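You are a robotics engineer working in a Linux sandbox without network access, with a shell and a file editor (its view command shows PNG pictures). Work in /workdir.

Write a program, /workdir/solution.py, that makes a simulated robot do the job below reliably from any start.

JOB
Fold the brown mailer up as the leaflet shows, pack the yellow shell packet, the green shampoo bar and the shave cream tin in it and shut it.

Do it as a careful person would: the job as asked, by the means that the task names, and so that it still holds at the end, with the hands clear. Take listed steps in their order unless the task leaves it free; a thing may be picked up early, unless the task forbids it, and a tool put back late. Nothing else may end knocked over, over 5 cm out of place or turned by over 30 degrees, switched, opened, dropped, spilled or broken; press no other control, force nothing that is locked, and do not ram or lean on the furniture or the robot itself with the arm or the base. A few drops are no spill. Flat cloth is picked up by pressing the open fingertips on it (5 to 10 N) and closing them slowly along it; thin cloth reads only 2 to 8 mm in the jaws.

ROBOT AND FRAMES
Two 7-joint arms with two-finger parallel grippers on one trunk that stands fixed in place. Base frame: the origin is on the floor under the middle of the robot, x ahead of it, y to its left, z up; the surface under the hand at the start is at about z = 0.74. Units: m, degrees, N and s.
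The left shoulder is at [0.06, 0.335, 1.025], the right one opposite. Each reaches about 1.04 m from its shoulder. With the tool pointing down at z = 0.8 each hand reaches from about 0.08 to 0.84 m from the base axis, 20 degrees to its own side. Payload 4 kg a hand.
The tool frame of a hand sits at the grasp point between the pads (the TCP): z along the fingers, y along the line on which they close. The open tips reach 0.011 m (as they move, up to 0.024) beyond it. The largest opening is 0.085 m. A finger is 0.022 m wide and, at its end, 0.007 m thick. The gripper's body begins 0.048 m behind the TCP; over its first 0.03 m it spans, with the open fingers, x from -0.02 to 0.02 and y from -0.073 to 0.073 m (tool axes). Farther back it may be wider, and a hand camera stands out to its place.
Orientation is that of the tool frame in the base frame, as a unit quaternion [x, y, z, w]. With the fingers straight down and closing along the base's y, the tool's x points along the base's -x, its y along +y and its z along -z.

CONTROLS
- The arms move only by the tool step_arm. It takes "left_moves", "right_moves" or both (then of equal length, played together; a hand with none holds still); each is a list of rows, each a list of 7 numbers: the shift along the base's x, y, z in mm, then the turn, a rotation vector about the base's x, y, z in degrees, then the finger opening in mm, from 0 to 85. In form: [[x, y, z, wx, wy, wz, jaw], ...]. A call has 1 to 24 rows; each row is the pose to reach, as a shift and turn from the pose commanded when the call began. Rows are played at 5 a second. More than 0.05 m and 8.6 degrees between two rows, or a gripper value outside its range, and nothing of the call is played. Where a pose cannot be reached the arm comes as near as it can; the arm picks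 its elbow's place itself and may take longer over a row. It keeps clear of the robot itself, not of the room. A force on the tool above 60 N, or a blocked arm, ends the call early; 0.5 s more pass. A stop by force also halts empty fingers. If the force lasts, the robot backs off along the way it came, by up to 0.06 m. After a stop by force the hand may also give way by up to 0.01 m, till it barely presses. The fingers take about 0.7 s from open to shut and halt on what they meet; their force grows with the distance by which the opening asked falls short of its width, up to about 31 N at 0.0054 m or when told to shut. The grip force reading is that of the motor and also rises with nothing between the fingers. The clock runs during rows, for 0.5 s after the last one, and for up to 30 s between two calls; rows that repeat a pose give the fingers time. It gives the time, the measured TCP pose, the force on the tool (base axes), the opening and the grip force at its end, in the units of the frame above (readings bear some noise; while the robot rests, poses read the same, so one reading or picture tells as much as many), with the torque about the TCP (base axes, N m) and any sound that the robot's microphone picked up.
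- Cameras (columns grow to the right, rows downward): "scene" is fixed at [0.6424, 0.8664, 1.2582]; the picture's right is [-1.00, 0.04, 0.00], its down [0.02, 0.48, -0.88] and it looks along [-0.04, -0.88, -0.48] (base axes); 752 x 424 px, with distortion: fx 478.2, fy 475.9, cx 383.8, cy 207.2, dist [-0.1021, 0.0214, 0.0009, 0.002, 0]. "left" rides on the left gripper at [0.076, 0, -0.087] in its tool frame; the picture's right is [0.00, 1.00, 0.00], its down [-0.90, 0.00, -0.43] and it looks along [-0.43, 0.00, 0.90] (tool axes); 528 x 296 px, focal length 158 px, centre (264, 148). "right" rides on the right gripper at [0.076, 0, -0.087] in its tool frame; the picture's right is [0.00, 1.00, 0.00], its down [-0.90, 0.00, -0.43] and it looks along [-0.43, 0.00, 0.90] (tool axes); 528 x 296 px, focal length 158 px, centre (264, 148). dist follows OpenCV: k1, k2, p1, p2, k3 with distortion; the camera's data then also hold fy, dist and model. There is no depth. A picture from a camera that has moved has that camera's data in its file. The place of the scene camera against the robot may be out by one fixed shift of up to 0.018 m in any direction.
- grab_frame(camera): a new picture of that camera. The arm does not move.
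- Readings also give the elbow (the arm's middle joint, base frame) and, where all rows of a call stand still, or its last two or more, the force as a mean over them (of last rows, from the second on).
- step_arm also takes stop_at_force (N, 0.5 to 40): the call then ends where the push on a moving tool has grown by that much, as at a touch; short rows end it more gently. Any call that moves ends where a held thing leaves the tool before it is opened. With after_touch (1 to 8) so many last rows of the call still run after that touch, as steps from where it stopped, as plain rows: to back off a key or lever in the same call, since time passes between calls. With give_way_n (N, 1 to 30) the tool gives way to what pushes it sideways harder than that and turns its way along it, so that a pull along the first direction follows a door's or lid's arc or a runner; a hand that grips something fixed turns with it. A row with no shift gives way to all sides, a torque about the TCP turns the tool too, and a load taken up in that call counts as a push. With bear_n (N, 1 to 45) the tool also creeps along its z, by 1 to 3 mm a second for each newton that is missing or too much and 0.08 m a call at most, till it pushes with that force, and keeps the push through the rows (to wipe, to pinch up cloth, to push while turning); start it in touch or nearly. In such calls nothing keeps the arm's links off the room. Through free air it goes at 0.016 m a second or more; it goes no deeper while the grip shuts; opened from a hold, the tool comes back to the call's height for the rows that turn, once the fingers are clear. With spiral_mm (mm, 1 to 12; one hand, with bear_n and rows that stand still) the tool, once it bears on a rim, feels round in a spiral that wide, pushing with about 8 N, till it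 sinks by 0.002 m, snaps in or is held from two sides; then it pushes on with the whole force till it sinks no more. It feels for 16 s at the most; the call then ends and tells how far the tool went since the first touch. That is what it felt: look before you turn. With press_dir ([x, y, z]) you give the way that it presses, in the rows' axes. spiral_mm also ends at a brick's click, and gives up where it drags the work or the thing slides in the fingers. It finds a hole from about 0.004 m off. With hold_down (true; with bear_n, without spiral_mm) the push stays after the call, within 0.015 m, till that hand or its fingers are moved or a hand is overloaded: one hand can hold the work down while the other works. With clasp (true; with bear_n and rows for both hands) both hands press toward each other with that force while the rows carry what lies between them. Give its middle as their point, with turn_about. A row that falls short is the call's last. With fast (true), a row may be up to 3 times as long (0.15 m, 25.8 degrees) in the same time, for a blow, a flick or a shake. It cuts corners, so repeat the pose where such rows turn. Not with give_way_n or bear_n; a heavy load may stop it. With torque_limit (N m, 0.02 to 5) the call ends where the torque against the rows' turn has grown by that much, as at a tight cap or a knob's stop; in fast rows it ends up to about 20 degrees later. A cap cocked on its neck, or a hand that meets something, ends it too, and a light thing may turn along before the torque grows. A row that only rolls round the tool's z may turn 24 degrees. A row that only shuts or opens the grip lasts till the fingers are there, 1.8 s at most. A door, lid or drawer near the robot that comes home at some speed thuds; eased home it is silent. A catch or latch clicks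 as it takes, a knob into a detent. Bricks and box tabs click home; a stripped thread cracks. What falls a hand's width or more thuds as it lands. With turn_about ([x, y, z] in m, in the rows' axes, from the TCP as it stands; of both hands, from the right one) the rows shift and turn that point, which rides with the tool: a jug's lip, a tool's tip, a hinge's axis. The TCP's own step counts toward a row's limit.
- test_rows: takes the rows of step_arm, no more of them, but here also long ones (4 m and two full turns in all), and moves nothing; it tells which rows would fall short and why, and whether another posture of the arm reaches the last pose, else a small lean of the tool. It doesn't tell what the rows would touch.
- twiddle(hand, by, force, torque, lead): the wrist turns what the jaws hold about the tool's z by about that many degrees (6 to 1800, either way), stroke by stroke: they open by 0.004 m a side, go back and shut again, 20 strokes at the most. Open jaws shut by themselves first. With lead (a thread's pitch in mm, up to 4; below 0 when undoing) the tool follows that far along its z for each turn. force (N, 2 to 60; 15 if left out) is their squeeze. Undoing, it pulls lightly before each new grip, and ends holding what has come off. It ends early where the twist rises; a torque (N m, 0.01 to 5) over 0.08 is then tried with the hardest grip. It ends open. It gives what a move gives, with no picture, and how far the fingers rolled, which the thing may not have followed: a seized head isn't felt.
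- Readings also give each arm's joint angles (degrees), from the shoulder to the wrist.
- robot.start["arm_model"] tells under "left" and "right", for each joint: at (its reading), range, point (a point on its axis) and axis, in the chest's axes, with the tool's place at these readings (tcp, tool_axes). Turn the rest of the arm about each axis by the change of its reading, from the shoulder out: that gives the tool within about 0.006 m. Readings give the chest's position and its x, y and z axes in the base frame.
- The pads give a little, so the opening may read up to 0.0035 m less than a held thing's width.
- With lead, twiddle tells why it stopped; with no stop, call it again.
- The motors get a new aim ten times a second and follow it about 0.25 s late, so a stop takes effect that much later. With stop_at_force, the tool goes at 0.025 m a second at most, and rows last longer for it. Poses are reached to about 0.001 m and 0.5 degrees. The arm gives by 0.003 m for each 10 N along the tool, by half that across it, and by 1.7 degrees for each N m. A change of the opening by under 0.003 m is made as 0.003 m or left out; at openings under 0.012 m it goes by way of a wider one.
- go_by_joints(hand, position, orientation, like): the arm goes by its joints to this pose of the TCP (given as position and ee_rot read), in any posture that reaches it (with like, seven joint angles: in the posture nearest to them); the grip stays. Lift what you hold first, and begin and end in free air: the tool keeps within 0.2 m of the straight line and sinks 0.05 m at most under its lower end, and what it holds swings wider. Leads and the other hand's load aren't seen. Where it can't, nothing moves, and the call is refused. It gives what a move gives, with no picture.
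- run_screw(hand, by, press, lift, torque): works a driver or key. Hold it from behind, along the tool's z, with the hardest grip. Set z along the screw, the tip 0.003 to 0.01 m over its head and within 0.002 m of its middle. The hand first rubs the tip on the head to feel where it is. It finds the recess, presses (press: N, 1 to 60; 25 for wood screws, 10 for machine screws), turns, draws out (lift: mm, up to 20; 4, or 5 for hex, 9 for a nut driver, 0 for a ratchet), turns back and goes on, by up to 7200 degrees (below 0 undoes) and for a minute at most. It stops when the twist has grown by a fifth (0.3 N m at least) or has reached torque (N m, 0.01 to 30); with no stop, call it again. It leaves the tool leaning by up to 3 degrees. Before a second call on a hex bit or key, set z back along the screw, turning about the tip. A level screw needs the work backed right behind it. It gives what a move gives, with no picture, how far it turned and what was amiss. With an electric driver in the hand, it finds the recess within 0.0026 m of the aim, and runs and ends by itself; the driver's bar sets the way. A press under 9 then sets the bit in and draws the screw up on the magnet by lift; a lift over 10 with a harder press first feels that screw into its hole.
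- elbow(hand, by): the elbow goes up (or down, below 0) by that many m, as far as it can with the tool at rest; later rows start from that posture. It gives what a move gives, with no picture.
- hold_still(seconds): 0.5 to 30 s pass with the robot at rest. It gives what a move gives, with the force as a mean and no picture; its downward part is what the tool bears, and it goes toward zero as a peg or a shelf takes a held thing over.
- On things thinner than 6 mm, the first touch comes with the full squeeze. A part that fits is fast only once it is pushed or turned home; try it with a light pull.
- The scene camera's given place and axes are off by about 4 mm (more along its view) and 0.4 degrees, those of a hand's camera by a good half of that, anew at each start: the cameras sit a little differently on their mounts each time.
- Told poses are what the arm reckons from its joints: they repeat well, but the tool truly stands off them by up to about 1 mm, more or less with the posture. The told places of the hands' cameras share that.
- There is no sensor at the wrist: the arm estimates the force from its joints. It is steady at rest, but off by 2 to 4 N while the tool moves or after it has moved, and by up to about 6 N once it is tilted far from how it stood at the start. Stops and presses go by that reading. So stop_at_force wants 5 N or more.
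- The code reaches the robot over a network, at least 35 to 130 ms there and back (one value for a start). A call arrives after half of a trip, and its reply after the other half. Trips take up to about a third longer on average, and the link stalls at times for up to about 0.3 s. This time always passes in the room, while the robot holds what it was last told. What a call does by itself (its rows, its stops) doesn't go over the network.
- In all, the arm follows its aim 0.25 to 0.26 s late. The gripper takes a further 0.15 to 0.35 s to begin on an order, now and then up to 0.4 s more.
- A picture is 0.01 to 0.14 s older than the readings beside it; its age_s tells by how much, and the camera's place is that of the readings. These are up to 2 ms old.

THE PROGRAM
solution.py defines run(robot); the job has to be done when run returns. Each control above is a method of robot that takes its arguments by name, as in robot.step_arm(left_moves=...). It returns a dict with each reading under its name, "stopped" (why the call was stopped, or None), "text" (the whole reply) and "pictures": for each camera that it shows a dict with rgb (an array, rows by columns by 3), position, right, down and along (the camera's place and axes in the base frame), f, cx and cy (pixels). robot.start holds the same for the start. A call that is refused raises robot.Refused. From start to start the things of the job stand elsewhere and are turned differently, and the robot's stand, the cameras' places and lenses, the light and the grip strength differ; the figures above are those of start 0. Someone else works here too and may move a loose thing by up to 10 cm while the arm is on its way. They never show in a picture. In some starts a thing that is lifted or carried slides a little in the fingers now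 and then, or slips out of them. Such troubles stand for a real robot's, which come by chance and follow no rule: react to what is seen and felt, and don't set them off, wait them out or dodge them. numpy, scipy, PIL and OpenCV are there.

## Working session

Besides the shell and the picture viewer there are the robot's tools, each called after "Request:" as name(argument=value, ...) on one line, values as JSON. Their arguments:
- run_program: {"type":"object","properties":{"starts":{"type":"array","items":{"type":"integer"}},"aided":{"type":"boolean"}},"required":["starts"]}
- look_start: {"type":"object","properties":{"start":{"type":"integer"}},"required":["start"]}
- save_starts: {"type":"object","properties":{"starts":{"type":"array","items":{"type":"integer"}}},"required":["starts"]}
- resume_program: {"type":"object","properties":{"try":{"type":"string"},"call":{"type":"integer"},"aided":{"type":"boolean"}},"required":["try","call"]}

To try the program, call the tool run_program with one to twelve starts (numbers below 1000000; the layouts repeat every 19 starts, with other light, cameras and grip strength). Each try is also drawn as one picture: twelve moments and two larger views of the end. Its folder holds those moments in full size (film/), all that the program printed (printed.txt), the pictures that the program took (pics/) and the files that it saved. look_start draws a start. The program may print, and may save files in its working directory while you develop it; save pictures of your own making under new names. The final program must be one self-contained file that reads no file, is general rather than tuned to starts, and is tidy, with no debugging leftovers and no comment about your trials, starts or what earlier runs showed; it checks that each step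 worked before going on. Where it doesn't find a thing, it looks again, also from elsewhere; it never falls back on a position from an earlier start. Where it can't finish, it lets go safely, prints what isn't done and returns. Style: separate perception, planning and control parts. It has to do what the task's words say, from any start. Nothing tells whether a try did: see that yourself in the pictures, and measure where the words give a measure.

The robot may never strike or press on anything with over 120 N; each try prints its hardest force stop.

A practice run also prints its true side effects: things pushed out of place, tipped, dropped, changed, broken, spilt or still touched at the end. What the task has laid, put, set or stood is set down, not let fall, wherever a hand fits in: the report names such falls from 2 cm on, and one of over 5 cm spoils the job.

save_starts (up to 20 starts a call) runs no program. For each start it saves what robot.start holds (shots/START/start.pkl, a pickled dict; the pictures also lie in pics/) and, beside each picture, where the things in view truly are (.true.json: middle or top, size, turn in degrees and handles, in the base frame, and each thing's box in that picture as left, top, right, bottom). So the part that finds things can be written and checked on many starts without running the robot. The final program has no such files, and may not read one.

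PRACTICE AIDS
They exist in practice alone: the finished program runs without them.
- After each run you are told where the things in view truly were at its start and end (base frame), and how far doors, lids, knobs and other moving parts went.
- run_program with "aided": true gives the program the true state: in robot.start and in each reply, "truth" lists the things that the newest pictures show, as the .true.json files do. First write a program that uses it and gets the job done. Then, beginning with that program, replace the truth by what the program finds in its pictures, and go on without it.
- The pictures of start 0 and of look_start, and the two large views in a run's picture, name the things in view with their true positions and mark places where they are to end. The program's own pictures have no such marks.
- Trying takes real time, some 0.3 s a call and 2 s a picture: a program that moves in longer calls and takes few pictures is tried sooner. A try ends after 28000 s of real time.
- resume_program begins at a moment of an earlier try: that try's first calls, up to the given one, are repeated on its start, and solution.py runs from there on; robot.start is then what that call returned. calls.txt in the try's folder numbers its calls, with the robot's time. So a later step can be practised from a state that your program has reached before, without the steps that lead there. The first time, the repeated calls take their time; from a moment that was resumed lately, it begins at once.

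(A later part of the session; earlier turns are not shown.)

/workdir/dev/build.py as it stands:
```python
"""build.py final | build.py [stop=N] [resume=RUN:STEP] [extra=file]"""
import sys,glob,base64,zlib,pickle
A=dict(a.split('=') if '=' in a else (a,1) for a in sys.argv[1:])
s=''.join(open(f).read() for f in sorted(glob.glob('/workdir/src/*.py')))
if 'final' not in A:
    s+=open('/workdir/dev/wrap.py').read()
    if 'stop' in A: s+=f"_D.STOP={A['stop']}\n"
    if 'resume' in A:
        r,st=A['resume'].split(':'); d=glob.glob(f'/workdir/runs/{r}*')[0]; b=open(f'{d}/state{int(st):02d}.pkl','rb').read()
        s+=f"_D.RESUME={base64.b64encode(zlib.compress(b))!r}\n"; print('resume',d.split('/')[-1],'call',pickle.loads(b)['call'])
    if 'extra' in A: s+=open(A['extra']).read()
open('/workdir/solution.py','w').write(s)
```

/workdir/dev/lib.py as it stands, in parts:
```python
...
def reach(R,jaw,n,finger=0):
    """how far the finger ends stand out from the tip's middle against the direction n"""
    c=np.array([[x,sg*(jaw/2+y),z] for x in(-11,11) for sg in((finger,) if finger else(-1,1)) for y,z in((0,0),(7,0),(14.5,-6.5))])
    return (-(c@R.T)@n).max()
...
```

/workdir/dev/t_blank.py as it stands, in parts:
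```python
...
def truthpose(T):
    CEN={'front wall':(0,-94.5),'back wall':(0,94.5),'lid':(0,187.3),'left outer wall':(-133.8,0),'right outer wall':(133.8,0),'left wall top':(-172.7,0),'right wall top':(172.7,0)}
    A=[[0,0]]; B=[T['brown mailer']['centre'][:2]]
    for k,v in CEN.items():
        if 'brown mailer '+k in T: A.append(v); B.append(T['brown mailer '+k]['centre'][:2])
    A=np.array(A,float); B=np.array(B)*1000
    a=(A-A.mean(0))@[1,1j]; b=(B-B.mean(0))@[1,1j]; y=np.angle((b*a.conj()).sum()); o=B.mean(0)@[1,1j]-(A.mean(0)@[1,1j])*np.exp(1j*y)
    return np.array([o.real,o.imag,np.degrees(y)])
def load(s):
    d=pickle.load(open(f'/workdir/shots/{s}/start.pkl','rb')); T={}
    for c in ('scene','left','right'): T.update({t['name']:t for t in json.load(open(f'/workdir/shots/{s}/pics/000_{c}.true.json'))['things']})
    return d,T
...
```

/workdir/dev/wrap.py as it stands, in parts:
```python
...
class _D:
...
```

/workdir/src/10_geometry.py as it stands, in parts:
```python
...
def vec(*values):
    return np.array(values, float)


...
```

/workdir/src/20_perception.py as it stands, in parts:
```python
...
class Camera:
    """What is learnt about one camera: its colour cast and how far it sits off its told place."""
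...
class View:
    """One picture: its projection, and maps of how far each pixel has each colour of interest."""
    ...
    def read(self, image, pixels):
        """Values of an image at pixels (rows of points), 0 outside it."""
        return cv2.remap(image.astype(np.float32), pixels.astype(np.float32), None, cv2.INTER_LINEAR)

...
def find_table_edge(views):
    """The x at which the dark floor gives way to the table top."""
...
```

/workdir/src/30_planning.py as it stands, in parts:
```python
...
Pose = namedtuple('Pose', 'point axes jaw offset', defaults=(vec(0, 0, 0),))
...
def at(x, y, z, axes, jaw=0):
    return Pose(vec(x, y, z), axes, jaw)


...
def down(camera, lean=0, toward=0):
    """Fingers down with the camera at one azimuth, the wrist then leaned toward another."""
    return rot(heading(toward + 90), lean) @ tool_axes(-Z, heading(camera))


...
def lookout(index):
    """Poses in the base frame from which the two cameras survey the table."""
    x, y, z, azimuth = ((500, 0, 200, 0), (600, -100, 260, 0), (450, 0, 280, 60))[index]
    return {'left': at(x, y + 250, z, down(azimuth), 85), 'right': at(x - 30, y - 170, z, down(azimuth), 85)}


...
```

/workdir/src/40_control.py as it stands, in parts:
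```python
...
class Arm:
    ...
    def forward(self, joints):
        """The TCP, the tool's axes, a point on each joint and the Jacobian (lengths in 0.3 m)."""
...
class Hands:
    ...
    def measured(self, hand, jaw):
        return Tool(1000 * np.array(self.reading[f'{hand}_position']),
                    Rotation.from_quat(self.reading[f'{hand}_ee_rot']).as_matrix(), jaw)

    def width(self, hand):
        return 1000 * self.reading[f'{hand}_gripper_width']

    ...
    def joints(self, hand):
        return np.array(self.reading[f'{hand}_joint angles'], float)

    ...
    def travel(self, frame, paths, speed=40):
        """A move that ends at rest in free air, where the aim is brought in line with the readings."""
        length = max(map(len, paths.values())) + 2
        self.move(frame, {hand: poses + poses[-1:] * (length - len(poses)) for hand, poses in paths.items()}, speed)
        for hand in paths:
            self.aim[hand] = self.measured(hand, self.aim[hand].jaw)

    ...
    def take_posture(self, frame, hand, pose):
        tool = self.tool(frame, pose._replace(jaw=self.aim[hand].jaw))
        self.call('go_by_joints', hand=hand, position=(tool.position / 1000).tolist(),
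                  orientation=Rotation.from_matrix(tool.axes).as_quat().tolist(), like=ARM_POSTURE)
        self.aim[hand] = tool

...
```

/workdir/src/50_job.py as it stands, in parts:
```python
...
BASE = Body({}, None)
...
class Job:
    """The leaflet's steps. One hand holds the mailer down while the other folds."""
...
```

```bash
cd /workdir; cat dev/st1.py
```

```text
def start(d):
    d.joints('left',[-100,30,200],hand(90),[0,30,-30,85,20,70,-30])
    d.joints('right',[200,-100,200],hand(90),[0,30,-30,85,20,70,-30])
def front(d):
    d.move(left=([0,25,12],hand(90,20,90),85),right=([40,-150,80],hand(90),30))
    d.press('left',30); d.rebox()
    q,M,w,o=pry(d,'right',(18,-130),270,(1,0,0),71,30)
    W=[(q+[0,3,6],hand(90,38,270),0,[11,0,o[2]-3],{'F':22})]
    for a in (30,40,52):
        P,n=wall(-1,a,71,45); W.append((P+n*1.5,hand(90,38,270),0,[11,0,-13],{'F':a}))
    W+=[on(*wall(-1,a,60,30),hand(90,38-(a-60)/10,270),0,{'F':a}) for a in (60,75,90,105,120,135)]
    d.move(right=W)
    d.move(right=[on(*wall(-1,a,60,30),hand(90,30,270),0,{'F':min(a,148)},gap=min(0,148-a)*0) for a in (140,145,150,154,158)]); d.wait(5); d.log()
    d.move(right=[on(*wall(-1,a,60,30),hand(90,30,270),0,{'F':max(a,86)}) for a in (140,120,100,75)]+[([40,-110,100],hand(90,20,270),0)])
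    d.need(F=(80,95))
def back(d):
    d.rebox()
    d.move(left=[([0,40,40],hand(90,20,90),85),([-110,230,60],hand(0),16)],right=[([40,-110,110],hand(90,20,270),85)]*2,log=False); d.sync('left'); d.sync('right')
    d.move(right=[([0,-40,110],hand(90,20,270),85),([0,0,12],hand(90,20,270),85)])
    d.press('right',35); back2(d)
def back2(d):
    d.rebox()
    q,M,w,o=pry(d,'left',(-83,283),180,(0,-1,0),1e4,20,overlap=4.5,rho=13,adv=4)
    def side(a,lean):
        R=hand(0,lean,180); P,n=wall(1,a,207,-83); c,s=cs(a)
        return (P+n*(1.5+14.5*s+11*abs(c)/np.sin(np.radians(lean))),R,0,[0,0,-22],{'B':a})
    d.need(B=(2,10))
    d.move(left=[side(12,50),side(22,60),side(35,68),side(50,70),side(65,70),side(80,70),side(88,70)],w=5)
    d.move(left=[side(a,70) for a in (75,60,42)])
    d.need(B=(30,60))
    d.move(right=[([0,0,20],hand(90,20,270),85),([20,-40,110],hand(90,20,270),85),([200,-30,110],hand(0,20,0),85),([200,0,12],hand(0,20,0),85)])
    d.sync('right'); d.press('right',30); d.rebox()
    R=aim(0,(-.35,.42,.84))
    W=[side(a,70) for a in (55,70,85,100,118)]+[on(*wall(1,120,200,-55),R,0,{'B':120}),on(*wall(1,120,60,0),R,0,{'B':120})]
    d.move(left=W)
    d.move(left=[on(*wall(1,a,60,0),R,0,{'B':min(a,148)}) for a in (128,135,140,145,150,154,158,161,164)]); d.wait(6); d.log()
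    R2=aim(0,(-.6,.45,.66))
    d.move(left=[on(*wall(1,a,60,x),M,0,{'B':max(a,86)}) for a,x,M in ((140,0,R),(120,0,R),(100,0,R),(70,-10,R),(50,-30,R))]+[([-150,110,50],R2,0)])
    d.need(B=(80,95))
def hold_floor(d,sx):
    h='left' if sx>0 else 'right'; az=90+90*sx; R=hand(az); d.rebox()
    d.move(**{h:[([-sx*200,-20,100],hand(90,15,az),14),([-sx*170,-15,100],R,14),([-sx*48,-15,100],R,14),([-sx*48,-4,60],R,14),([-sx*48,-4,12],R,14)]}); d.sync(h); d.press(h,30)
def ear(d,sx,sy):
    h='right' if sx>0 else 'left'; name='LR'[sx>0]+'FB'[sy>0]+'E'
    def at(f,r=29,gap=0):
        c,s=cs(f); az=sy*12*(1-np.clip(f/130,0,1)); az=az if sx>0 else 180-az
        R=hand(az+180-(25*sx if sy<0 else 0),60 if sy>0 else 55,az); n=np.array([sx*s,sy*c,0])
        return on([sx*(95+r*c),sy*(60-r*s),16],n,R,0,{name:f},gap)
    return at
def ears(d,sx,order):
    h='right' if sx>0 else 'left'
    for sy in order:
        d.rebox(); at=ear(d,sx,sy); name='LR'[sx>0]+'FB'[sy>0]+'E'
        a=at(-35,gap=22); e={name:82}
        d.move(**{h:[(a[0]+[sx*60,0,15],*a[1:]),a]},log=False); d.sync(h)
        d.move(**{h:[at(f) for f in (-35,-15,0,20,40,60,80,100,120,135,150)]}); d.wait(3)
        W=[at(f) for f in (125,105)]+[(*at(80,gap=6)[:4],e)]; W.append((W[-1][0]+[sx*65,0,15],*W[-1][1:]))
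        d.move(**{h:W})
def chain(d,sx):
    h='right' if sx>0 else 'left'; az=90-90*sx; L='LR'[sx>0]; d.rebox()
    q,M,w,o=pry(d,h,(sx*245.5,-11),az,(0,1,0),147,15,overlap=6,rho=17,adv=2,z0=0)
    def outer(a,r): c,s=cs(a); return np.array([sx*(98.3+r*c),0,1.5+r*s]),np.array([sx*s,0,-c])
    R=hand(az+180,45,az); W=[]
    for a,k in((12,12),(20,16),(32,18),(45,20)):
        P,n=outer(a,147); W.append((P+n*1.5,R,0,[11,0,-k],{L+'O':a}))
    d.move(**{h:W},w=5)
    d.move(**{h:[on(*outer(a,r),R,0,{L+'O':a,L+'FE':90,L+'BE':90}) for a,r in((55,120),(65,100),(75,70),(85,60),(92,60))]}); d.wait(2)
def Rr(sx,l,back=18): return rot(X,back)@hand(90,l,90-90*sx)
def rollpt(sx,g,s,lean,jaw=None,y=-8):
    L='LR'[sx>0]; c,sn=cs(g); c1,s1=cs(min(g,90)); R=Rr(sx,lean)
    P=np.array([sx*(98.3-7*s1-s*sn),y,72.4+7*c1+s*c]); n=np.array([sx*c,0,sn]); f=1 if R[0,1]*sx<0 else -1
    tip=P+n*(1.5+reach(R,0,n,f))
    if jaw is None: jaw=(100.8-sx*tip[0])/cs(lean)[0]
    return (tip,R,jaw,[0,f*jaw/2,0],{L+'T':min(g,90),L+'I':max(0,g-90)})
def roll(d,sx):
    h='right' if sx>0 else 'left'; az=90-90*sx; L='LR'[sx>0]; y=-8
    def outer(a,r): c,s=cs(a); return np.array([sx*(98.3+r*c),y,1.5+r*s]),np.array([sx*s,0,-c])
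    d.move(**{h:[on(*outer(90,90),hand(az+180,40,az),0,{L+'O':90}),on(*outer(90,95),Rr(sx,35),0,{L+'O':90})]})
    d.move(**{h:[rollpt(sx,*a) for a in((0,16,35,15),(25,16,35,22),(50,15,30,29),(75,15,25,31),(95,15,20),(110,16,15))]},v=6)
    roll2(d,sx)
def roll2(d,sx):
    h='right' if sx>0 else 'left'; y=-8
    d.move(**{h:[rollpt(sx,*a) for a in((122,22,10),(132,32,5),(142,45,0),(152,54,0))]},v=6)
    roll3(d,sx)
def roll3(d,sx):
    h='right' if sx>0 else 'left'; y=-8; R=Rr(sx,0); f=1 if R[0,1]*sx<0 else -1
    def at(x,z,j): return ([sx*x,y,z],R,j,[0,f*j/2,0])
    d.move(**{h:[at(69,16,33),at(78,21,26)]},v=3)
    d.move(**{h:[at(87,28,21)]},v=3)
    d.move(**{h:[at(95,34,20)]},v=3)
    d.move(**{h:[at(95,16,20)]},v=4)
    d.move(**{h:[at(84,18,24),at(86,50,24),([sx*93,-20,100],R,24)]})
def seat(d,sx):
    h='right' if sx>0 else 'left'
    d.move(**{h:[([sx*93,-15,100],Rr(sx,0),0)]*2+[([sx*93,-3,86],Rr(sx,0),0)]}); d.sync(h)
    d.rel(h,*[[0,0,0]]*12,bear_n=22,press_dir=[0,0,-1])
    d.move(**{h:[([sx*93,-15,100],Rr(sx,0),0)]})
def swap(d):
    d.move(left=[([-48,-4,60],hand(180),14),([-48,-12,100],hand(180),14),([-220,-25,100],hand(180),14),([-250,-25,80],hand(90),15),([-262,-5,60],hand(0),15)],
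           right=[([93,-15,100],Rr(1,0),14)]*2+[([93,-15,100],hand(0),14),([48,-12,100],hand(0),14)])
    d.rebox(); d.sync('left')
    d.move(right=[([48,-4,60],hand(0),14),([48,-4,12],hand(0),14)]); d.sync('right'); d.press('right',30)
def all_ears(d):
    ears(d,-1,(1,-1))
    hold_floor(d,1)
    d.move(right=[([200,0,50],hand(0,20,0),85),([210,-20,90],hand(90,10,0),40),([210,0,60],hand(180,25,0),0),([210,30,50],hand(180,45,0),0)]); d.sync('right')
    ears(d,1,(1,-1))
def crease(d,h,sy,x,R,N=28):
    name='FB'[sy>0]
    d.move(**{h:[on(*wall(sy,a,60,x),R,0,{name:a}) for a in (120,128,135,140,146)]})
    for i in range(3): d.rel(h,*[[0,0,0]]*18,bear_n=N,press_dir=[0,-.36*sy,-.93])
    d.exp[name]=160
    d.move(**{h:[on(*wall(sy,a,60,x),R,0,{name:max(a,90)}) for a in (150,135,120,100,80)]})
```

```bash
cd /workdir; sed -n '/== 4/,$p' runs/041_start12/log.txt | grep -v "row 1$" | cut -c1-170 | grep -v elbow | head -50; echo; sed -n '/== 4/,$p' runs/041_start3/log.txt | grep -v "row 1$" | cut -c1-210; cat runs/035_start12/printed.txt | cut -c1-170 | head -40
```

```text
== 4 fold the ears in (call 84, 354s real)
#85 165s l:[-96 110 17] F[-4 -2 -1] w0 [0.7 0.1 0.1] 
#86 167s l:[-80 34 16] F[-7 2 2] w0 [6. -24.9 6.7] RO2 B108 LO-6 LBE20 LT2 LI2
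#88 173s l:[-178 33 31] F[-2 -1 1] w0 [6. -26.3 6.9] RO-0 LO0 LBE5
 L13 ag0.80 n166 sp[0.2 0.3 0.1] err [0.7 1.1 0.] B108/108.7 LBE80/4.8
#95 180s l:[-92 -109 16] F[-6 -3 1] w0 q-15 [0.7 1.9 -0.4] LFE-46
#97 184s l:[-76 -34 16] F[-3 -3 0] w0 [7.7 27.8 -6.9] F105 LFE21 LO-4
#99 190s l:[-179 -34 31] F[-4 -1 1] w0 [7.5 27.5 -6.7] LFE5 LO0
 L14 ag0.70 n173 sp[0.2 0.2 0.1] err [0.1 0.5 0.1] F115/105.0 LFE80/4.9 LBE80/4.5
#102 195s l:[-169 -15 100] F[0 1 0] w15 [0.1 0.5 0.1] 
#103 197s l:[-48 -4 60] F[1 0 0] w15 [0.3 0.8 -0.1] F98 B92
 L15 ag0.56 n59 sp[0.4 0.2 0.1] err [0.6 1. -0.2] F115/97.7 B109/91.8 LFE80/4.9 LBE80/4.5
#106 199s l:[-48 -5 12] F[0 0 1] w15 [0.5 0.8 -0.1] F95
#107 200s l:[-49 -4 3] F[-1 -2 4] w12 [0.5 0.7 0.] F91 B90
#108 202s l:[-49 -3 2] F[-3 -7 30] w15 [0.5 0.7 0.] 
#109 203s l:[-48 -4 2] F[-1 0 30] w15 [0.5 0.7 0.] 
#118 220s r:[214 24 40] F[-1 -2 -2] w0 [0.5 0.7 0.] 
 L16 ag0.43 n92 sp[0.4 0.8 0.1] err [-1.7 1.5 -0.1] F99/90.0 LFE80/4.8 LBE80/4.5
#121 223s r:[95 112 16] F[0 1 -2] w0 [-1.7 1.3 -0.1] RBE-45
#122 227s r:[76 33 16] F[0 -3 -2] w0 [-1.6 1.3 -0.1] RBE136
#126 234s r:[177 34 31] F[-1 -3 -2] w0 [-1.7 1.3 -0.1] B86 RBE78
 L17 ag0.50 n123 sp[0.3 0.6 0.1] err [0.8 1.1 0.2] B114/85.9 LFE80/4.8 LBE80/4.5 RBE80/77.9
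#129 237s r:[95 -111 16] F[-1 -1 -1] w0 [0.8 1.1 0.2] 
#130 240s r:[77 -33 16] F[1 -2 -2] w0 [0.8 1.1 0.2] F89 RFE140
#132 245s r:[179 -34 31] F[0 -2 -3] w0 [0.8 1.1 0.2] F87 RFE79
 L18 ag0.53 n97 sp[0.5 0.3 0.2] err [1. -0.6 0.4] F88/87.4 B114/85.9 LFE80/4.8 LBE80/4.5 RFE80/79.3
== 5 roll the right wall over (call 134, 556s real)
#135 249s r:[264 -1 55] F[0 -1 -1] w16 [1. -0.6 0.4] 
 L19 ag0.59 n79 sp[0.6 0.3 0.2] err [0.5 0.6 -0.] B114/85.9 LFE80/4.8 LBE80/4.5
#138 251s r:[264 -2 6] F[0 0 0] w16 [0.5 0.6 -0.] 
#139 252s r:[258 -1 0] F[10 -1 2] w16 [0.5 0.6 -0.] 
#140 256s r:[256 -1 4] F[9 -1 1] w16 [-0.6 0.3 -0.] RI3 RT3
#141 258s r:[256 2 4] F[10 -2 2] w15 [-0.6 0.3 -0.] 
#142 261s r:[245 2 8] F[-1 -1 -2] w15 [-0.7 0.1 -0.1] RO6
#143 263s r:[177 0 93] F[0 0 -2] w0 [-0.5 0.2 0.5] F85 RFE82 RO49 B83 RI7 RT8 RBE81
 L20 ag0.38 n90 sp[0.8 0.6 0.2] err [-0.1 -1.8 1.2] B114/83.1 LFE80/4.8 LBE80/4.5 RO52/48.9 RT0/8.2
#146 ! stopped in row 3 (right hand): the held thing left the tool;
#147 266s r:[107 0 61] F[4 -3 -1] w0 [-0.1 -1.8 1.2] RFE91 RO90 RI1 RT-0 RBE90
#149 272s r:[108 -9 96] F[1 -1 0] w0 [-0.1 -1.8 1.2] RFE89 RO87 RT2
#150 275s r:[86 -7 72] F[2 -4 7] w27 [-0.1 -1.8 1.2] RFE94 RO91 RI20 RT76 RBE93
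#151 278s r:[83 -8 26] F[0 -2 1] w38 [-0.3 -1.9 0.6] RFE89 RO89 RI65 RT86 RBE90
#152 279s r:[86 -6 14] F[2 -1 7] w29 [-0.3 -1.9 0.6] RFE93 RI74 RT90 RBE93
#153 281s r:[89 -6 14] F[-2 0 4] w22 [-0.3 -1.9 0.6] RFE90 RI90 RT79 RBE90
#154 282s r:[92 -6 14] F[0 -2 6] w16 [-0.3 -1.9 0.6] RI103 RT72
#155 284s r:[95 -6 14] F[1 -1 6] w9 [-0.3 -1.9 0.6] RI111 RT70
#156 286s r:[96 -8 10] F[0 -1 0] w24 [-0.3 -1.9 0.6] RI104 RT75
#157 ! right hand out of reach, approached as far as the arm can: row 3 (row 3: the arm would meet the other arm; short by 0.021 m and 0.0 degrees)
#157 289s r:[96 -25 89] F[1 -1 0] w24 [-0.1 -1.8 1.2] 
 L21 ag0.34 n38 sp[1.4 0.8 0.3] err [51.6 2.4 3.5] B114/84.4 LFE80/4.8 LBE80/4.5 RO50/89.7 RT0/75.7 RI78/103.6 RFE90/89.5 RBE-60/89.5
FAIL the tabs of the right wall do not click in

== 4 fold the ears in (call 104, 416s real)
#105 186s l:[-99 110 16] F[1 2 2] w0 [-0.8 -1.4 -0.1] 
#106 189s l:[-78 33 16] F[-3 -1 2] w0 [-0.4 -4.2 0.7] B83 LBE145
#108 194s l:[-178 34 30] F[0 1 2] w0 [-0.4 -4.2 0.7] B81 LBE82
 L17 ag0.87 n197 sp[0.2 0.3 0.1] err [-1.2 -0.3 0.] B82/81.4 LBE80/81.7
#111 197s l:[-96 -110 17] F[0 0 1] w0 [-1.2 -0.3 0.] 
#112 200s l:[-78 -33 16] F[-3 2 2] w0 [0.3 4.4 -1.2] F85 LFE148
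#114 205s l:[-180 -35 30] F[0 1 0] w0 [0.3 4. -1.] LFE84
 L18 ag0.94 n198 sp[0.2 0.3 0.1] err [-0.4 -1.6 0.3] F83/84.4 LFE84/84.0
#117 210s l:[-170 -14 101] F[-1 2 0] w14 [-0.4 -1.6 0.3] 
#118 213s l:[-49 -4 61] F[-1 1 0] w14 [-0.3 -1.6 0.3] F82
 L19 ag0.93 n126 sp[0.2 0.2 0.1] err [-0.2 -0.8 0.]
#121 214s l:[-48 -4 12] F[0 1 1] w14 [-0.2 -0.7 0.] 
#122 216s l:[-48 -4 2] F[-1 1 1] w14 [-0.2 -0.7 0.] 
#123 217s l:[-48 -4 2] F[-3 -4 28] w15 [-0.2 -0.7 0.] 
#124 218s l:[-48 -4 2] F[1 0 29] w14 [-0.2 -0.7 0.] 
#126 elbow right
#128 elbow right
#130 elbow right
#131 233s r:[215 26 44] F[0 0 1] w0 [-0.2 -0.7 0.] 
 L20 ag0.93 n200 sp[0.2 0.2 0.1] err [0.1 -0.8 -0.1]
#134 236s r:[99 112 17] F[2 3 2] w0 [-0.3 -0.9 -0.1] RBE-43 B86
#136 elbow right
#137 240s r:[76 31 16] F[0 2 1] w0 [-0.3 -0.9 -0.] RBE138
#139 246s r:[178 32 30] F[0 1 1] w0 [-0.3 -0.9 -0.1] RBE78 B84
 L21 ag0.86 n171 sp[0.2 0.2 0.1] err [0.1 -0.6 0.] B84/84.0 RBE80/78.1
#142 ! right hand out of reach, approached as far as the arm can: row 5 (row 5: joint 4, 7 at its end (1 is at the shoulder); short by 0.03 m and 7.0 degrees)
#142 248s r:[161 -82 31] F[0 1 2] w0 [0.1 -0.6 0.] 
FAIL a pose is out of reach
#143 251s l:[-49 -8 109] F[-2 0 -1] w23 [-0.4 -0.7 -0.3] 
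#144 ! right hand out of reach, approached as far as the arm can: row 4 (row 4: joint 4, 7 at its end (1 is at the shoulder); short by 0.016 m and 0.0 degrees)
#144 254s r:[165 -80 33] F[-1 2 0] w10 [-0.4 -0.7 -0.3] 
END 579s real [445.9 145.5 -94.6] RO0 RFE-45 RT-0 RBE78 F82 B84 RI0 RW0 LID-4 LO0 LFE84 LT1 LI1 LBE82 LW0 T0
#1 315s l: tip[-85.1 -8.3 12.7] F[-0.3 -1.2 10.4] w32 box[0. 0.] -91.0/0 LI64 LO90 LFE90 LT97 RI86 RO90 RBE90 RT93 F88 B88 LID-7
#2 316s l: tip[-89. -8.2 13.6] F[2.7 -0.1 7.1] w22 box[0. 0.] -91.0/0 LI88 LO90 LFE90 LT80 RI86 RO90 RBE90 RT93 F88 B88 LID-7
   ! heard: click, click
   lost 1
#4 319s l: tip[-93.2 -8.2 10.5] F[1. -0.1 1.3] w14 box[0. 0.] -91.0/0 LI98 LO90 LFE90 LT81 RI86 RO90 RBE90 RT93 F89 B89 LID-7
#5 320s l: tip[-95.2 -8.5 11.] F[0.5 -2.3 1.6] w9 box[0. 0.] -91.0/0 LO90 LI99 LFE90 LT81 RI86 RO90 RBE90 RT93 F89 B89 LID-7
42.1 0.0091
#6 323s l: tip[-95.7 -8.1 12.2] F[2.3 -0.4 -6.5] w9 box[0. 0.] -92.0/0 LO90 LI99 LFE90 LT81 RI86 RO90 RBE90 RT93 F89 B89 LID-7
41.4 0.0091
#7 327s l: tip[-95.8 -7.7 10.7] F[-2.2 -11.5 40.] w9 box[0. 0.] -92.0/0 LO90 LI99 LFE90 LT82 RI86 RO90 RBE90 RT93 F89 B89 LID-7
#8 329s l: tip[-95.7 -8.3 8.5] F[2. 1. 3.9] w24 box[0. 0.] -92.0/0 LFE90 LI86 LO90 RI86 LT93 RO90 RBE90 RT93 F89 B89 LID-7
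#9 330s l: tip[-96. -33.5 104.8] F[-1.6 -0. -0.9] w24 box[0. 0.] -92.0/0 RI86 RO90 RBE90 RT93 LT93 F89 B89 LFE90 LI86 LO90 LID-7
```

```bash
cd /workdir
cat dev/mock2.py; cat > tmp/x_self.py <<'E'
def _steps(job):
    def exp():
        H=job.hands; rng=np.random.default_rng(int(H.joints('left')[0]*10)%1000); out=[]
        for hand,pose in lookout(0).items(): H.take_posture(BASE,hand,pose)
        def go(paths):
            try: H.travel(BASE,paths)
            except Failure: 
                for h in paths: H.aim[h]=H.measured(h,H.aim[h].jaw)
        for k in range(7):
            y=rng.uniform(100,330); x=rng.uniform(430,540)
            go({'right':[at(470,-170,200,down(0),14)]})
            go({'left':[at(x,y,120,down(rng.choice([0,90,45]),rng.uniform(0,25),rng.choice([0,90])),rng.choice([14,85]))]})
            for j in range(7):
                mode=rng.integers(3); ax=down(rng.choice([0,-90,45,90]),rng.uniform(0,40),rng.choice([180,270,225]))
                if mode==0: a=vec(x-140,y-260,120); b=vec(x-140,y+150,120); ax=down(0,rng.uniform(20,40),180)
                else: z=rng.uniform(110,260); dx=rng.uniform(-90,60); a=vec(x+dx,y-300,z); b=vec(x+dx,y,z); ax=down(rng.choice([0,-90,45,90]),rng.uniform(0,20),rng.choice([180,270,225]))
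                jaw=rng.choice([14,85])
                go({'right':[Pose(a,ax,jaw)]})
                for t in np.linspace(0,1,5)[1:]:
                    go({'right':[Pose(a+(b-a)*t,ax,jaw)]})
                    txt=H.reading['text']; hit='other arm' in txt
                    out.append((hit,H.joints('left'),H.joints('right'),H.width('left'),H.width('right'),re.findall('out of reach.*',txt)))
                    if 'out of reach' in txt: break
                go({'right':[Pose(a,ax,jaw)]})
        _pk.dump((out,_D.model,H.reading['chest position']),open('self.pkl','wb'))
    return [('exp',exp)]
Job.steps=_steps
E
python3 dev/build.py extra=tmp/x_self.py
```

```text
"""kinematic dry run of the built program: mock2.py START... [-v]"""
import re,sys,importlib.util,json,numpy as np,io,contextlib
sys.path.insert(0,'/workdir/dev')
import mock as M, shape as S, t_blank as TB
def one(start,verbose):
    sp=importlib.util.spec_from_file_location('sol','/workdir/solution.py'); m=importlib.util.module_from_spec(sp); sp.loader.exec_module(m)
    m._D.MOCK=2 if verbose else 1; r=M.Mock(start); d,T=TB.load(start); tp=TB.truthpose(T); r.things=[]; r.start['truth']=[]
    b=T.get('brown goods board') or T['green shampoo bar']
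    def body(t,slabs,z): return m.Body(slabs,'x',x=t['centre'][0]*1000,y=t['centre'][1]*1000,yaw=t['yaw'],z=z)
    board=body(b,{'board':m.BOARD},740); goods={g.name:body(T.get(g.name,b),{'good':m.Slab(g.outline,g.height)},748) for g in m.GOODS}
    obst=[(S.Poly(k[:6],v.corners()[0]),np.eye(3),np.zeros(3)) for k,v in {'board':board,**goods}.items()]
    V=[TB.View(d['pictures'][c],TB.Camera(d['pictures'][c])) for c in ('left','right')]; edge=TB.find_table_edge(V)
    st={'blank':m.Body(m.mailer_panels(),'card',x=tp[0],y=tp[1],yaw=tp[2])}
    m.find_blank=lambda v:st.pop('blank',None); m.find_board=lambda v:board; m.find_table_edge=lambda v:edge
    m.find_good=lambda g,*a,**k:goods[g.name]; m.refine=lambda b,*a,**k:m.Fit(b,1,99,{}); m.track_mailer=lambda b,v,e,*a,**k:m.Fit(b.copy(e),1,99,dict.fromkeys(b.state,0))
    m.Job.view=lambda *a:None
    td=m.Hands.touch_down
    def touch(s,frame,hand,depth): td(s,frame,hand,min(depth,8)); return True
    m.Hands.touch_down=touch
    step=r.step_arm; worst={}; lastq={h:np.zeros(7) for h in r.A}
    def step_arm(**k):
        trail={h:[(r.cmd[h][0]+x[:3],m.turned(x[3:6])@r.cmd[h][1],x[6]) for x in np.array(k[h+'_moves'])] for h in r.A if h+'_moves' in k}
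        o=step(**k); o['text']+='\nheard: click' if any(x[-1][6]==0 for n,x in k.items() if 'moves' in n) else ''
        for h in r.A:
            if '-q' in sys.argv and h+'_moves' in k and abs(r.q[h]-lastq[h]).max()>45:
                lastq[h]=r.q[h].copy(); p=m._D.job.hands.pose(m._D.job.mailer or m.BASE,h); print(' q',r.n,h[0],','.join(f'{x:.0f}' for x in r.q[h]))
            P=r.A[h].fk(r.q[h])[2]
            if h=='right': worst['elbow_y']=min(worst.get('elbow_y',0),round(P[3][1]))
        if not m._D.job.packed and m._D.job.mailer and abs(m._D.job.mailer.state['left wall'])<1:
            for dd,a,b_ in S.near(r.bodies('right'),obst,6): print('   MOCK goods',r.n,dd,a,b_); break
        if '-c' in sys.argv and m._D.job.mailer:
            b=m._D.job.mailer; B=[(P,b.axes@R,b.origin+b.axes@p) for P,R,p in S.box_bodies({m._AB[n]:b.state[n] for n in m._AB})]; hit={}
            for h,rows in trail.items():
                for i,x in enumerate(rows):
                    for dd,a,b_ in S.near(S.hand_bodies(*x),B,3):
                        if dd<hit.get(h[0]+a+'/'+b_,(9,))[0]: hit[h[0]+a+'/'+b_]=(dd,i)
            if hit: print('   HIT',r.n,*[f'{k}={v[0]}@{v[1]}' for k,v in sorted(hit.items(),key=lambda x:x[1])[:4]])
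        return o
    r.step_arm=step_arm
    f=io.StringIO()
    with contextlib.redirect_stdout(f): m.run(r)
    out=[l for l in f.getvalue().split('\n') if l and 'heard' not in l and (verbose or not (l.startswith(('#','END','The m')) or 'MOCK elbow' in l))]
    if not verbose: out=[l.split('(')[0][:5] if l.startswith('==') else re.sub(' +',' ',l.replace('   MOCK','')) for l,n in zip(out,out[1:]+['==']) if not(l.startswith('==') and n.startswith('=='))]
    print(f'START {start}',m._D.job.mailer.origin[:2],f't={r.t:.0f} calls={r.n}',worst,'elbows',f.getvalue().count('MOCK elbow'),('\n' if verbose else ' |').join(out))
for a in sys.argv[1:]:
    if a[0]!='-': one(int(a),'-v' in sys.argv)
```

Request:
run_program(starts=[12])

```text
start 12: the program ran to its end; ended at 560 s after 316 calls; force stops 1, the hardest at 66 N; side effects: none; picture: runs/042_start12/film.png
truly, at the start (base frame, m): brown mailer middle [0.478, 0.144, 0.741], turned -90.0 degrees; yellow shell packet middle [0.511, -0.252, 0.756], turned 84.0 degrees; brown mailer inside top [0.482, 0.144, 0.743], turned -90.0 degrees; green shampoo bar middle [0.591, -0.26, 0.756], turned 84.0 degrees; shave cream tin middle [0.67, -0.268, 0.756], turned 84.0 degrees; brown goods board middle [0.591, -0.26, 0.744], turned 84.0 degrees; brown mailer front wall middle [0.384, 0.145, 0.741], turned to 0.0 degrees (shut 90.0, open 0.0); brown mailer right front ear middle [0.384, 0.024, 0.741], turned to -0.0 degrees (shut 90.0, open 0.0); brown mailer right outer wall middle [0.477, 0.01, 0.741], turned to -0.0 degrees (shut 90.0, open 0.0); brown mailer back wall middle [0.573, 0.144, 0.741], turned to -0.0 degrees (shut 90.0, open 0.0); brown mailer right inner wall middle [0.477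, -0.067, 0.741], turned to 0.0 degrees (shut 90.0, open 0.0); brown mailer left front ear middle [0.386, 0.266, 0.741], turned to -0.0 degrees (shut 90.0, open 0.0); brown mailer left outer wall middle [0.479, 0.278, 0.741], turned to -0.0 degrees (shut 90.0, open 0.0); brown mailer right wall top middle [0.477, -0.028, 0.741], turned to 0.0 degrees (shut 90.0, open 0.0); brown mailer right back ear middle [0.571, 0.023, 0.741], turned to 0.0 degrees (shut 90.0, open 0.0); brown mailer left back ear middle [0.572, 0.265, 0.741], turned to 0.0 degrees (shut 90.0, open 0.0)
truly, at the end (base frame, m): brown mailer middle [0.478, 0.144, 0.741], turned -90.0 degrees; yellow shell packet middle [0.511, -0.252, 0.756], turned 84.0 degrees; brown mailer inside top [0.482, 0.144, 0.743], turned -90.0 degrees; green shampoo bar middle [0.591, -0.26, 0.756], turned 84.0 degrees; shave cream tin middle [0.67, -0.268, 0.756], turned 84.0 degrees; brown mailer left outer wall middle [0.479, 0.278, 0.741], turned to -0.0 degrees (shut 90.0, open 0.0); brown mailer front wall middle [0.384, 0.145, 0.741], turned to 0.0 degrees (shut 90.0, open 0.0); brown mailer back wall middle [0.573, 0.144, 0.741], turned to -0.0 degrees (shut 90.0, open 0.0); brown mailer right front ear middle [0.384, 0.024, 0.741], turned to -0.0 degrees (shut 90.0, open 0.0); brown mailer left front ear middle [0.386, 0.266, 0.741], turned to -0.0 degrees (shut 90.0, open 0.0); brown mailer left back ear middle [0.572, 0.265, 0.741], turned to 0.0 degrees (shut 90.0, open 0.0); brown mailer left wall top middle [0.479, 0.317, 0.741], turned to 0.0 degrees (shut 90.0, open 0.0); brown mailer right inner wall middle [0.477, -0.067, 0.741], turned to 0.0 degrees (shut 90.0, open 0.0); brown mailer right wall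 top middle [0.477, -0.028, 0.741], turned to 0.0 degrees (shut 90.0, open 0.0); brown mailer right outer wall middle [0.477, 0.01, 0.741], turned to -0.0 degrees (shut 90.0, open 0.0); brown mailer left inner wall middle [0.48, 0.356, 0.741], turned to 0.0 degrees (shut 90.0, open 0.0)
truly, parts that move: brown mailer front wall turns from 90 (shut) to 0 (open) degrees: 0 at the start, 0 to 0 on the way, 0 at the end; brown mailer right front ear turns from 90 (shut) to 0 (open) degrees: -0 at the start, -0 to -0 on the way, -0 at the end; brown mailer right outer wall turns from 90 (shut) to 0 (open) degrees: -0 at the start, -0 to -0 on the way, -0 at the end; brown mailer back wall turns from 90 (shut) to 0 (open) degrees: -0 at the start, -0 to -0 on the way, -0 at the end; brown mailer right inner wall turns from 90 (shut) to 0 (open) degrees: 0 at the start, 0 to 0 on the way, 0 at the end; brown mailer left front ear turns from 90 (shut) to 0 (open) degrees: -0 at the start, -0 to -0 on the way, -0 at the end; brown mailer left outer wall turns from 90 (shut) to 0 (open) degrees: -0 at the start, -0 to -0 on the way, -0 at the end; brown mailer right wall top turns from 90 (shut) to 0 (open) degrees: 0 at the start, 0 to 0 on the way, 0 at the end
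The mailer is folded, packed and shut.
```

```bash
cd /workdir
grep -n -B2 -A2 "stopped" runs/042_start12/log.txt | cut -c1-220 | head -20
cat > dev/selfc.py <<'E'
import pickle,sys,numpy as np
sys.path.insert(0,'/workdir/dev')
G={}; exec(''.join(open(f'/workdir/src/{f}').read() for f in ('10_geometry.py','20_perception.py','30_planning.py','40_control.py')),G)
out,model,chest=pickle.load(open('/workdir/runs/042_start12/self.pkl','rb'))
A={h:G['Arm'](model[h],np.array(chest),sx) for sx,h in G['SIDE'].items()}
def segs(h,q):
    tcp,R,P,_=A[h].forward(q); z=R[:,2]; x=R[:,0]
    return {'up':(P[1],P[3]),'fore':(P[3],P[5]),'wrist':(P[5],tcp-z*140),'grip':(tcp-z*140,tcp-z*60),'fing':(tcp-z*60,tcp),'cam':(tcp-z*150+x*55,tcp-z*95+x*80)}
def sd(a,b):
    t=np.linspace(0,1,25)[:,None]; p=a[0]+t*(a[1]-a[0]); q=b[0]+t*(b[1]-b[0]); return np.linalg.norm(p[:,None]-q[None],axis=2).min()
if __name__=='__main__':
    print(len(out),sum(o[0] for o in out))
    rows=[]
    for hit,ql,qr,wl,wr,txt in out:
        L,R=segs('left',ql),segs('right',qr); D={(a,b):sd(L[a],R[b]) for a in L for b in R}
        rows.append((hit,D,wl,wr))
    free={k:min(D[k] for h,D,_,_ in rows) for k in rows[0][1]}
    print({f'{a}/{b}':round(v) for (a,b),v in free.items() if v<190})
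    for hit,D,wl,wr in rows:
        if hit: print(f'{wl:.0f} {wr:.0f}',*[f'{a}/{b}={D[a,b]:.0f}' for a,b in sorted(D,key=lambda k:D[k])[:3]])
E
python3 dev/selfc.py
```

```text
163-#147 277s r:[479 137 133] F[-2 0 -1] w85 
164-#148 278s r:[479 212 133] F[-2 0 -2] w85 
165:#149 ! stops so far: 1, the hardest at 66 N | stopped in row 4 (left hand): the force on the tool passed its limit at 66 N (the readings are from after the stop) (hand on the other arm); the commanded pose is now the
166-#149 279s r:[491 255 136] F[0 -3 -4] w85 
167-#150 ! stops so far: 1, the hardest at 66 N
--
185-#159 ! stops so far: 1, the hardest at 66 N
186-#159 300s r:[481 212 123] F[-1 0 0] w14 
187:#160 ! stops so far: 2, the hardest at 66 N | stopped in row 4 (right hand): the arm was blocked (hand on the other arm); the commanded pose is now the measured one
188-#160 302s r:[498 255 132] F[-1 -2 -1] w14 
189-#161 ! stops so far: 2, the hardest at 66 N
168 29
{'up/fore': 56, 'up/wrist': 56, 'up/grip': 159, 'up/cam': 171, 'fore/fore': 110, 'fore/wrist': 110, 'fore/grip': 139, 'fore/fing': 164, 'fore/cam': 94, 'wrist/fore': 138, 'wrist/wrist': 99, 'wrist/grip': 89, 'wrist/fing': 64, 'wrist/cam': 51, 'grip/wrist': 99, 'grip/grip': 74, 'grip/fing': 61, 'grip/cam': 52, 'fing/wrist': 118, 'fing/grip': 74, 'fing/fing': 51, 'fing/cam': 68, 'cam/wrist': 137, 'cam/grip': 128, 'cam/fing': 115, 'cam/cam': 63}
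85 14 wrist/cam=68 grip/cam=69 fing/fing=92
85 14 up/wrist=67 up/fore=67 cam/cam=154
85 85 fing/fing=60 grip/fing=70 grip/grip=76
85 14 up/fore=78 up/wrist=78 cam/cam=135
85 85 wrist/cam=51 grip/cam=58 grip/fing=96
85 14 up/fore=77 up/wrist=77 cam/cam=143
85 85 wrist/cam=53 grip/cam=53 fing/fing=68
14 85 wrist/cam=65 grip/fing=67 fing/fing=70
14 14 up/fore=82 up/wrist=82 cam/cam=153
14 85 wrist/cam=71 fore/cam=94 grip/cam=108
14 85 fing/fing=79 grip/cam=80 wrist/cam=80
14 14 fing/fing=52 grip/cam=52 wrist/cam=61
85 85 up/fore=74 up/wrist=74 grip/cam=139
85 14 up/fore=65 up/wrist=65 grip/cam=137
85 85 wrist/cam=59 grip/fing=71 wrist/fing=72
85 85 wrist/cam=56 grip/cam=70 grip/fing=82
85 85 fing/fing=62 grip/fing=88 fing/grip=91
85 85 up/fore=87 up/wrist=87 fing/fing=162
85 14 grip/cam=70 wrist/cam=80 fing/cam=81
85 14 up/fore=77 up/wrist=77 grip/cam=153
85 85 up/fore=56 up/wrist=56 grip/cam=166
14 85 grip/cam=52 wrist/cam=52 fing/cam=92
14 14 up/fore=68 up/wrist=68 grip/cam=156
14 14 cam/cam=63 wrist/cam=84 grip/cam=89
14 14 up/fore=90 up/wrist=90 grip/cam=152
12 10 fing/fing=88 grip/fing=92 grip/grip=112
14 85 grip/fing=71 fing/fing=80 wrist/fing=80
14 85 wrist/cam=54 grip/cam=60 grip/fing=83
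14 14 up/fore=78 up/wrist=78 fing/fing=173
```

```bash
cd /workdir; cat dev/mock.py; sed -n 1,40p dev/kin.py; head -5 runs/041_start1/calls.txt | cut -c1-300
```

```text
import sys,pickle,json,numpy as np,importlib.util
sys.path.insert(0,'/workdir/dev')
from kin import *; import shape as S
class Mock:
    class Refused(Exception): pass
    def __init__(s,start=0,q=None,things=None):
        d=pickle.load(open(f'/workdir/shots/{start}/start.pkl','rb')); s.A=arms(start); s.d=d
        s.q=q or {h:np.array(d[h+'_joint angles']) for h in s.A}; s.cmd={h:s.A[h].fk(s.q[h])[:2] for h in s.A}; s.jaw={h:85 for h in s.A}
        s.things=things or [x for x in json.load(open(f'/workdir/shots/{start}/pics/000_scene.true.json'))['things'] if 'now' not in x]
        s.t=0; s.n=0; s.start=dict(d,**s.reply()); s.start['pictures']=d['pictures']
    def reply(s,text='',stopped=None):
        r={'stopped':stopped,'text':'time_s: 0'+text,'time_s':s.t,'truth':s.things,'pictures':{}}
        for h in s.A:
            p,R=s.cmd[h]; r.update({h+'_position':list(p/1000),h+'_ee_rot':list(Rot.from_matrix(R).as_quat()),h+'_wrist_force':[0,0,0],h+'_mean force':[0,0,0],h+'_gripper_width':s.jaw[h]/1000,h+'_finger_force':0,h+'_joint angles':list(np.round(s.q[h]))})
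        return r
    def bodies(s,h): return S.hand_bodies(*s.cmd[h],s.jaw[h])
    def step_arm(s,left_moves=None,right_moves=None,**o):
        s.n+=1; M={h:np.array(m,float) for h,m in(('left',left_moves),('right',right_moves)) if m is not None}; c0=dict(s.cmd); warn={}; hit={}
        for i in range(len(next(iter(M.values())))):
            s.t+=.2
            for h,m in M.items():
                p=c0[h][0]+m[i,:3]; R=Rot.from_rotvec(m[i,3:6],degrees=True).as_matrix()@c0[h][1]
                lo=S.low(S.hand_bodies(p,R,m[i,6]))
                if 'stop_at_force' in o and lo[0]<743 and p[2]<s.cmd[h][0][2]-.5:
                    p[2]+=743-lo[0]; s.cmd[h]=(p,R); return s.reply(stopped='changed by as much')
                s.q[h],e,a=s.A[h].ik(s.q[h],p,R); s.cmd[h]=(p,R); s.jaw[h]=m[i,6]
                if e>2 or a>1: warn[h+' reach']=f'{h} reach row {i} {e:.0f}mm {a:.0f}deg q={np.round(s.q[h])}'
                if lo[0]<738 or (lo[0]<748 and lo[1][:3] not in('pad','bac')): warn[h+' low']=f'{h} low {lo} row {i}'
                el=s.A[h].fk(s.q[h])[2][3]
                if el[2]<900: warn[h+' elbow']=f'{h} elbow {np.round(el)}'
            if getattr(s,'exp',None):
                e0,e1,t=s.exp[i]; ang={k:e0.get(k,0)*(1-t)+v*t for k,v in e1.items()}; o_,R_=s.box
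                B=[(P,R_@R,o_+R_@p) for P,R,p in S.box_bodies(ang)]; s.B=B
                for h in s.A:
                    for dd,a,b in S.near(s.bodies(h),B,2):
                        if a[:4] in('pad+','pad-','back') and a!='backbox' and (dd>-1.5 or not ang): continue
                        key=h[0]+':'+a+'/'+b
                        if key not in hit or dd<hit[key][0]: hit[key]=(dd,i)
            n=S.near(s.bodies('left'),s.bodies('right'),10)
            if n and n[0][0]<warn.get('d',(99,))[0]: warn['d']=n[0]+(i,)
        s.t+=.5
        old=getattr(s,'old',{}); s.old=dict(hit); hit={k:v for k,v in hit.items() if k not in old or v[0]<old[k][0]-1}
        if warn or hit: print('   MOCK',s.n,*warn.values(),*[f'{k}={v[0]}@{v[1]}' for k,v in sorted(hit.items(),key=lambda x:x[1])[:7]])
        return s.reply()
    def go_by_joints(s,hand,position,orientation,like=None):
        s.n+=1; p=np.array(position)*1000; R=Rot.from_quat(orientation).as_matrix()
        s.q[hand],e,a=s.A[hand].ik(like if like is not None else s.q[hand],p,R,200); s.cmd[hand]=(p,R); s.t+=4
        if e>2: print('   MOCK gbj short',e)
        return s.reply()
    def elbow(s,hand,by): s.n+=1; s.t+=2; s.q[hand]=s.A[hand].raised(s.q[hand]); print('   MOCK elbow',s.n,hand); return s.reply()
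    def hold_still(s,seconds): s.n+=1; s.t+=seconds; return s.reply()
    def grab_frame(s,camera): s.n+=1; return {'pictures':{camera:s.d['pictures'][camera]},'stopped':None,'text':''}
if __name__=='__main__':
    sp=importlib.util.spec_from_file_location('sol','/workdir/solution.py'); m=importlib.util.module_from_spec(sp); sp.loader.exec_module(m)
    m.MOCK=int(sys.argv[2]) if len(sys.argv)>2 else 1; r=Mock(int(sys.argv[1]) if len(sys.argv)>1 else 0); m.run(r); print('time',r.t,{h:np.round(r.q[h]) for h in r.q})
import numpy as np, pickle
from scipy.spatial.transform import Rotation as Rot
class Arm:
    def __init__(s,m,chest=(0,0,1.0249)):
        s.at=np.array(m['at']); s.rng=np.array(m['range']); s.P=(np.array(m['point'])+chest)*1000
        s.A=np.array(m['axis']); s.A/=np.linalg.norm(s.A,axis=1)[:,None]
        s.t=(np.array(m['tcp'])+chest)*1000; s.R=Rot.from_matrix(np.array(m['tool_axes']).T).as_matrix()
    def fk(s,q):
        R=np.eye(3); t=np.zeros(3); P=[];A=[]
        for i in range(7):
            P.append(R@s.P[i]+t); A.append(R@s.A[i])
            a=s.A[i]; th=np.radians(q[i]-s.at[i]); K=np.array([[0,-a[2],a[1]],[a[2],0,-a[0]],[-a[1],a[0],0]])
            r=np.eye(3)+np.sin(th)*K+(1-np.cos(th))*K@K
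            t=t+R@(s.P[i]-r@s.P[i]); R=R@r
        return R@s.t+t,R@s.R,np.array(P),np.array(A)
    def ik(s,q,p,R,n=30,pull=0.0):
        q=np.array(q,float); lo=s.rng[:,0]+2; hi=s.rng[:,1]-2
        for it in range(n):
            t,M,P,A=s.fk(q)
            e=np.r_[(p-t)/300,Rot.from_matrix(R@M.T).as_rotvec()]
            if np.linalg.norm(e)<3e-4 and it>2: break
            J=np.vstack([np.cross(A,t-P).T/300,A.T]); w=np.ones(7)
            for k in range(3):
                Jw=J*w; Ji=Jw.T@np.linalg.inv(Jw@Jw.T+1e-4*np.eye(6)); dq=Ji@e
                if it<3:
                    g=np.clip((lo+25-q)/25,0,1)-np.clip((q-hi+25)/25,0,1)
                    dq=dq+(np.diag(w)-Ji@Jw)@g*0.03
                dq=np.degrees(dq); bad=((q+dq<lo)|(q+dq>hi))&(w>0)&((q<=lo+.01)|(q>=hi-.01))
                if not bad.any(): break
                w[bad]=0
            q=np.clip(q+dq*min(1,12/max(1e-9,abs(dq).max())),lo,hi)
        t,M,P,A=s.fk(q)
        return q,np.linalg.norm(p-t),Rot.from_matrix(R@M.T).magnitude()*57.3
    def raised(s,q):
        p,R=s.fk(q)[:2]
        for i in range(60):
            t,M,P,A=s.fk(q); J=np.vstack([np.cross(A,t-P).T/300,A.T]); n=np.linalg.svd(J)[2][-1]
            g=sum(n[j]*np.cross(A[j],P[3]-P[j])[2] for j in range(3))
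            if abs(g)<6: break
            q=s.ik(q+n*np.sign(g)*min(4,abs(g)/10),p,R)[0]
1 9.4 s go_by_joints
2 19.3 s go_by_joints
3 20.5 s step_arm
4 20.7 s grab_frame
5 20.8 s grab_frame
```

```bash
cd /workdir; cat dev/t_blank.py | head -14; python3 - <<'E'
import sys; sys.path.insert(0,'dev')
import t_blank as TB, numpy as np
for s in range(19):
    try: d,T=TB.load(s)
    except Exception as e: print(s,'none'); continue
    tp=TB.truthpose(T); V=[TB.View(d['pictures'][c],TB.Camera(d['pictures'][c])) for c in ('left','right')]; edge=TB.find_table_edge(V)
    b=T.get('brown goods board') or T['green shampoo bar']
    oth={k[:12]:(np.array(v['centre'][:2])*1000).round().astype(int).tolist()+[round(v['yaw'])] for k,v in T.items() if 'centre' in v and not any(w in k for w in ('mailer','shell','shampoo','shave','board'))}
    print(s,np.round(tp).astype(int),'edge',int(edge),'board',(np.array(b['centre'][:2])*1000).round().astype(int),round(b['yaw']),oth)
E
```

```text
import pickle,json,time,numpy as np
exec(open('/workdir/src/10_geometry.py').read()+open('/workdir/src/20_perception.py').read())
np.set_printoptions(precision=2,suppress=True,linewidth=220)
def truthpose(T):
    CEN={'front wall':(0,-94.5),'back wall':(0,94.5),'lid':(0,187.3),'left outer wall':(-133.8,0),'right outer wall':(133.8,0),'left wall top':(-172.7,0),'right wall top':(172.7,0)}
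    A=[[0,0]]; B=[T['brown mailer']['centre'][:2]]
    for k,v in CEN.items():
        if 'brown mailer '+k in T: A.append(v); B.append(T['brown mailer '+k]['centre'][:2])
    A=np.array(A,float); B=np.array(B)*1000
    a=(A-A.mean(0))@[1,1j]; b=(B-B.mean(0))@[1,1j]; y=np.angle((b*a.conj()).sum()); o=B.mean(0)@[1,1j]-(A.mean(0)@[1,1j])*np.exp(1j*y)
    return np.array([o.real,o.imag,np.degrees(y)])
def load(s):
    d=pickle.load(open(f'/workdir/shots/{s}/start.pkl','rb')); T={}
    for c in ('scene','left','right'): T.update({t['name']:t for t in json.load(open(f'/workdir/shots/{s}/pics/000_{c}.true.json'))['things']})
0 [491 156 -88] edge 352 board [ 599 -325] 145 {}
1 [418 198 -70] edge 268 board [ 518 -262] 100 {}
2 [530  45 -67] edge 319 board [ 523 -339] -64 {}
3 [ 435   73 -133] edge 184 board [ 458 -313] 56 {}
4 [362 245 -86] edge 277 board [ 360 -211] 13 {}
5 [594 189 -35] edge 361 board [ 624 -215] -7 {}
6 [ 436  178 -111] edge 313 board [ 611 -247] 154 {}
7 [562 131 -18] edge 358 board [ 654 -146] 86 {}
8 [450 199 -59] edge 319 board [ 432 -163] -105 {}
9 [408 309 -58] edge 331 board [ 430 -133] 77 {}
10 [444 263 -93] edge 265 board [ 517 -121] -152 {}
11 [ 428  175 -109] edge 304 board [ 510 -218] -144 {}
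12 [478 144 -90] edge 310 board [ 591 -260] 84 {}
13 [ 409  266 -100] edge 310 board [ 614 -136] 99 {}
14 [471 112 -68] edge 262 board [ 552 -264] 152 {}
15 [456 247 -69] edge 262 board [ 480 -180] 126 {}
16 [507  48 -21] edge 331 board [ 526 -295] 23 {}
17 [447 290 -80] edge 316 board [ 530 -152] -26 {}
18 [ 442  300 -103] edge 346 board [ 587 -139] -45 {}
```

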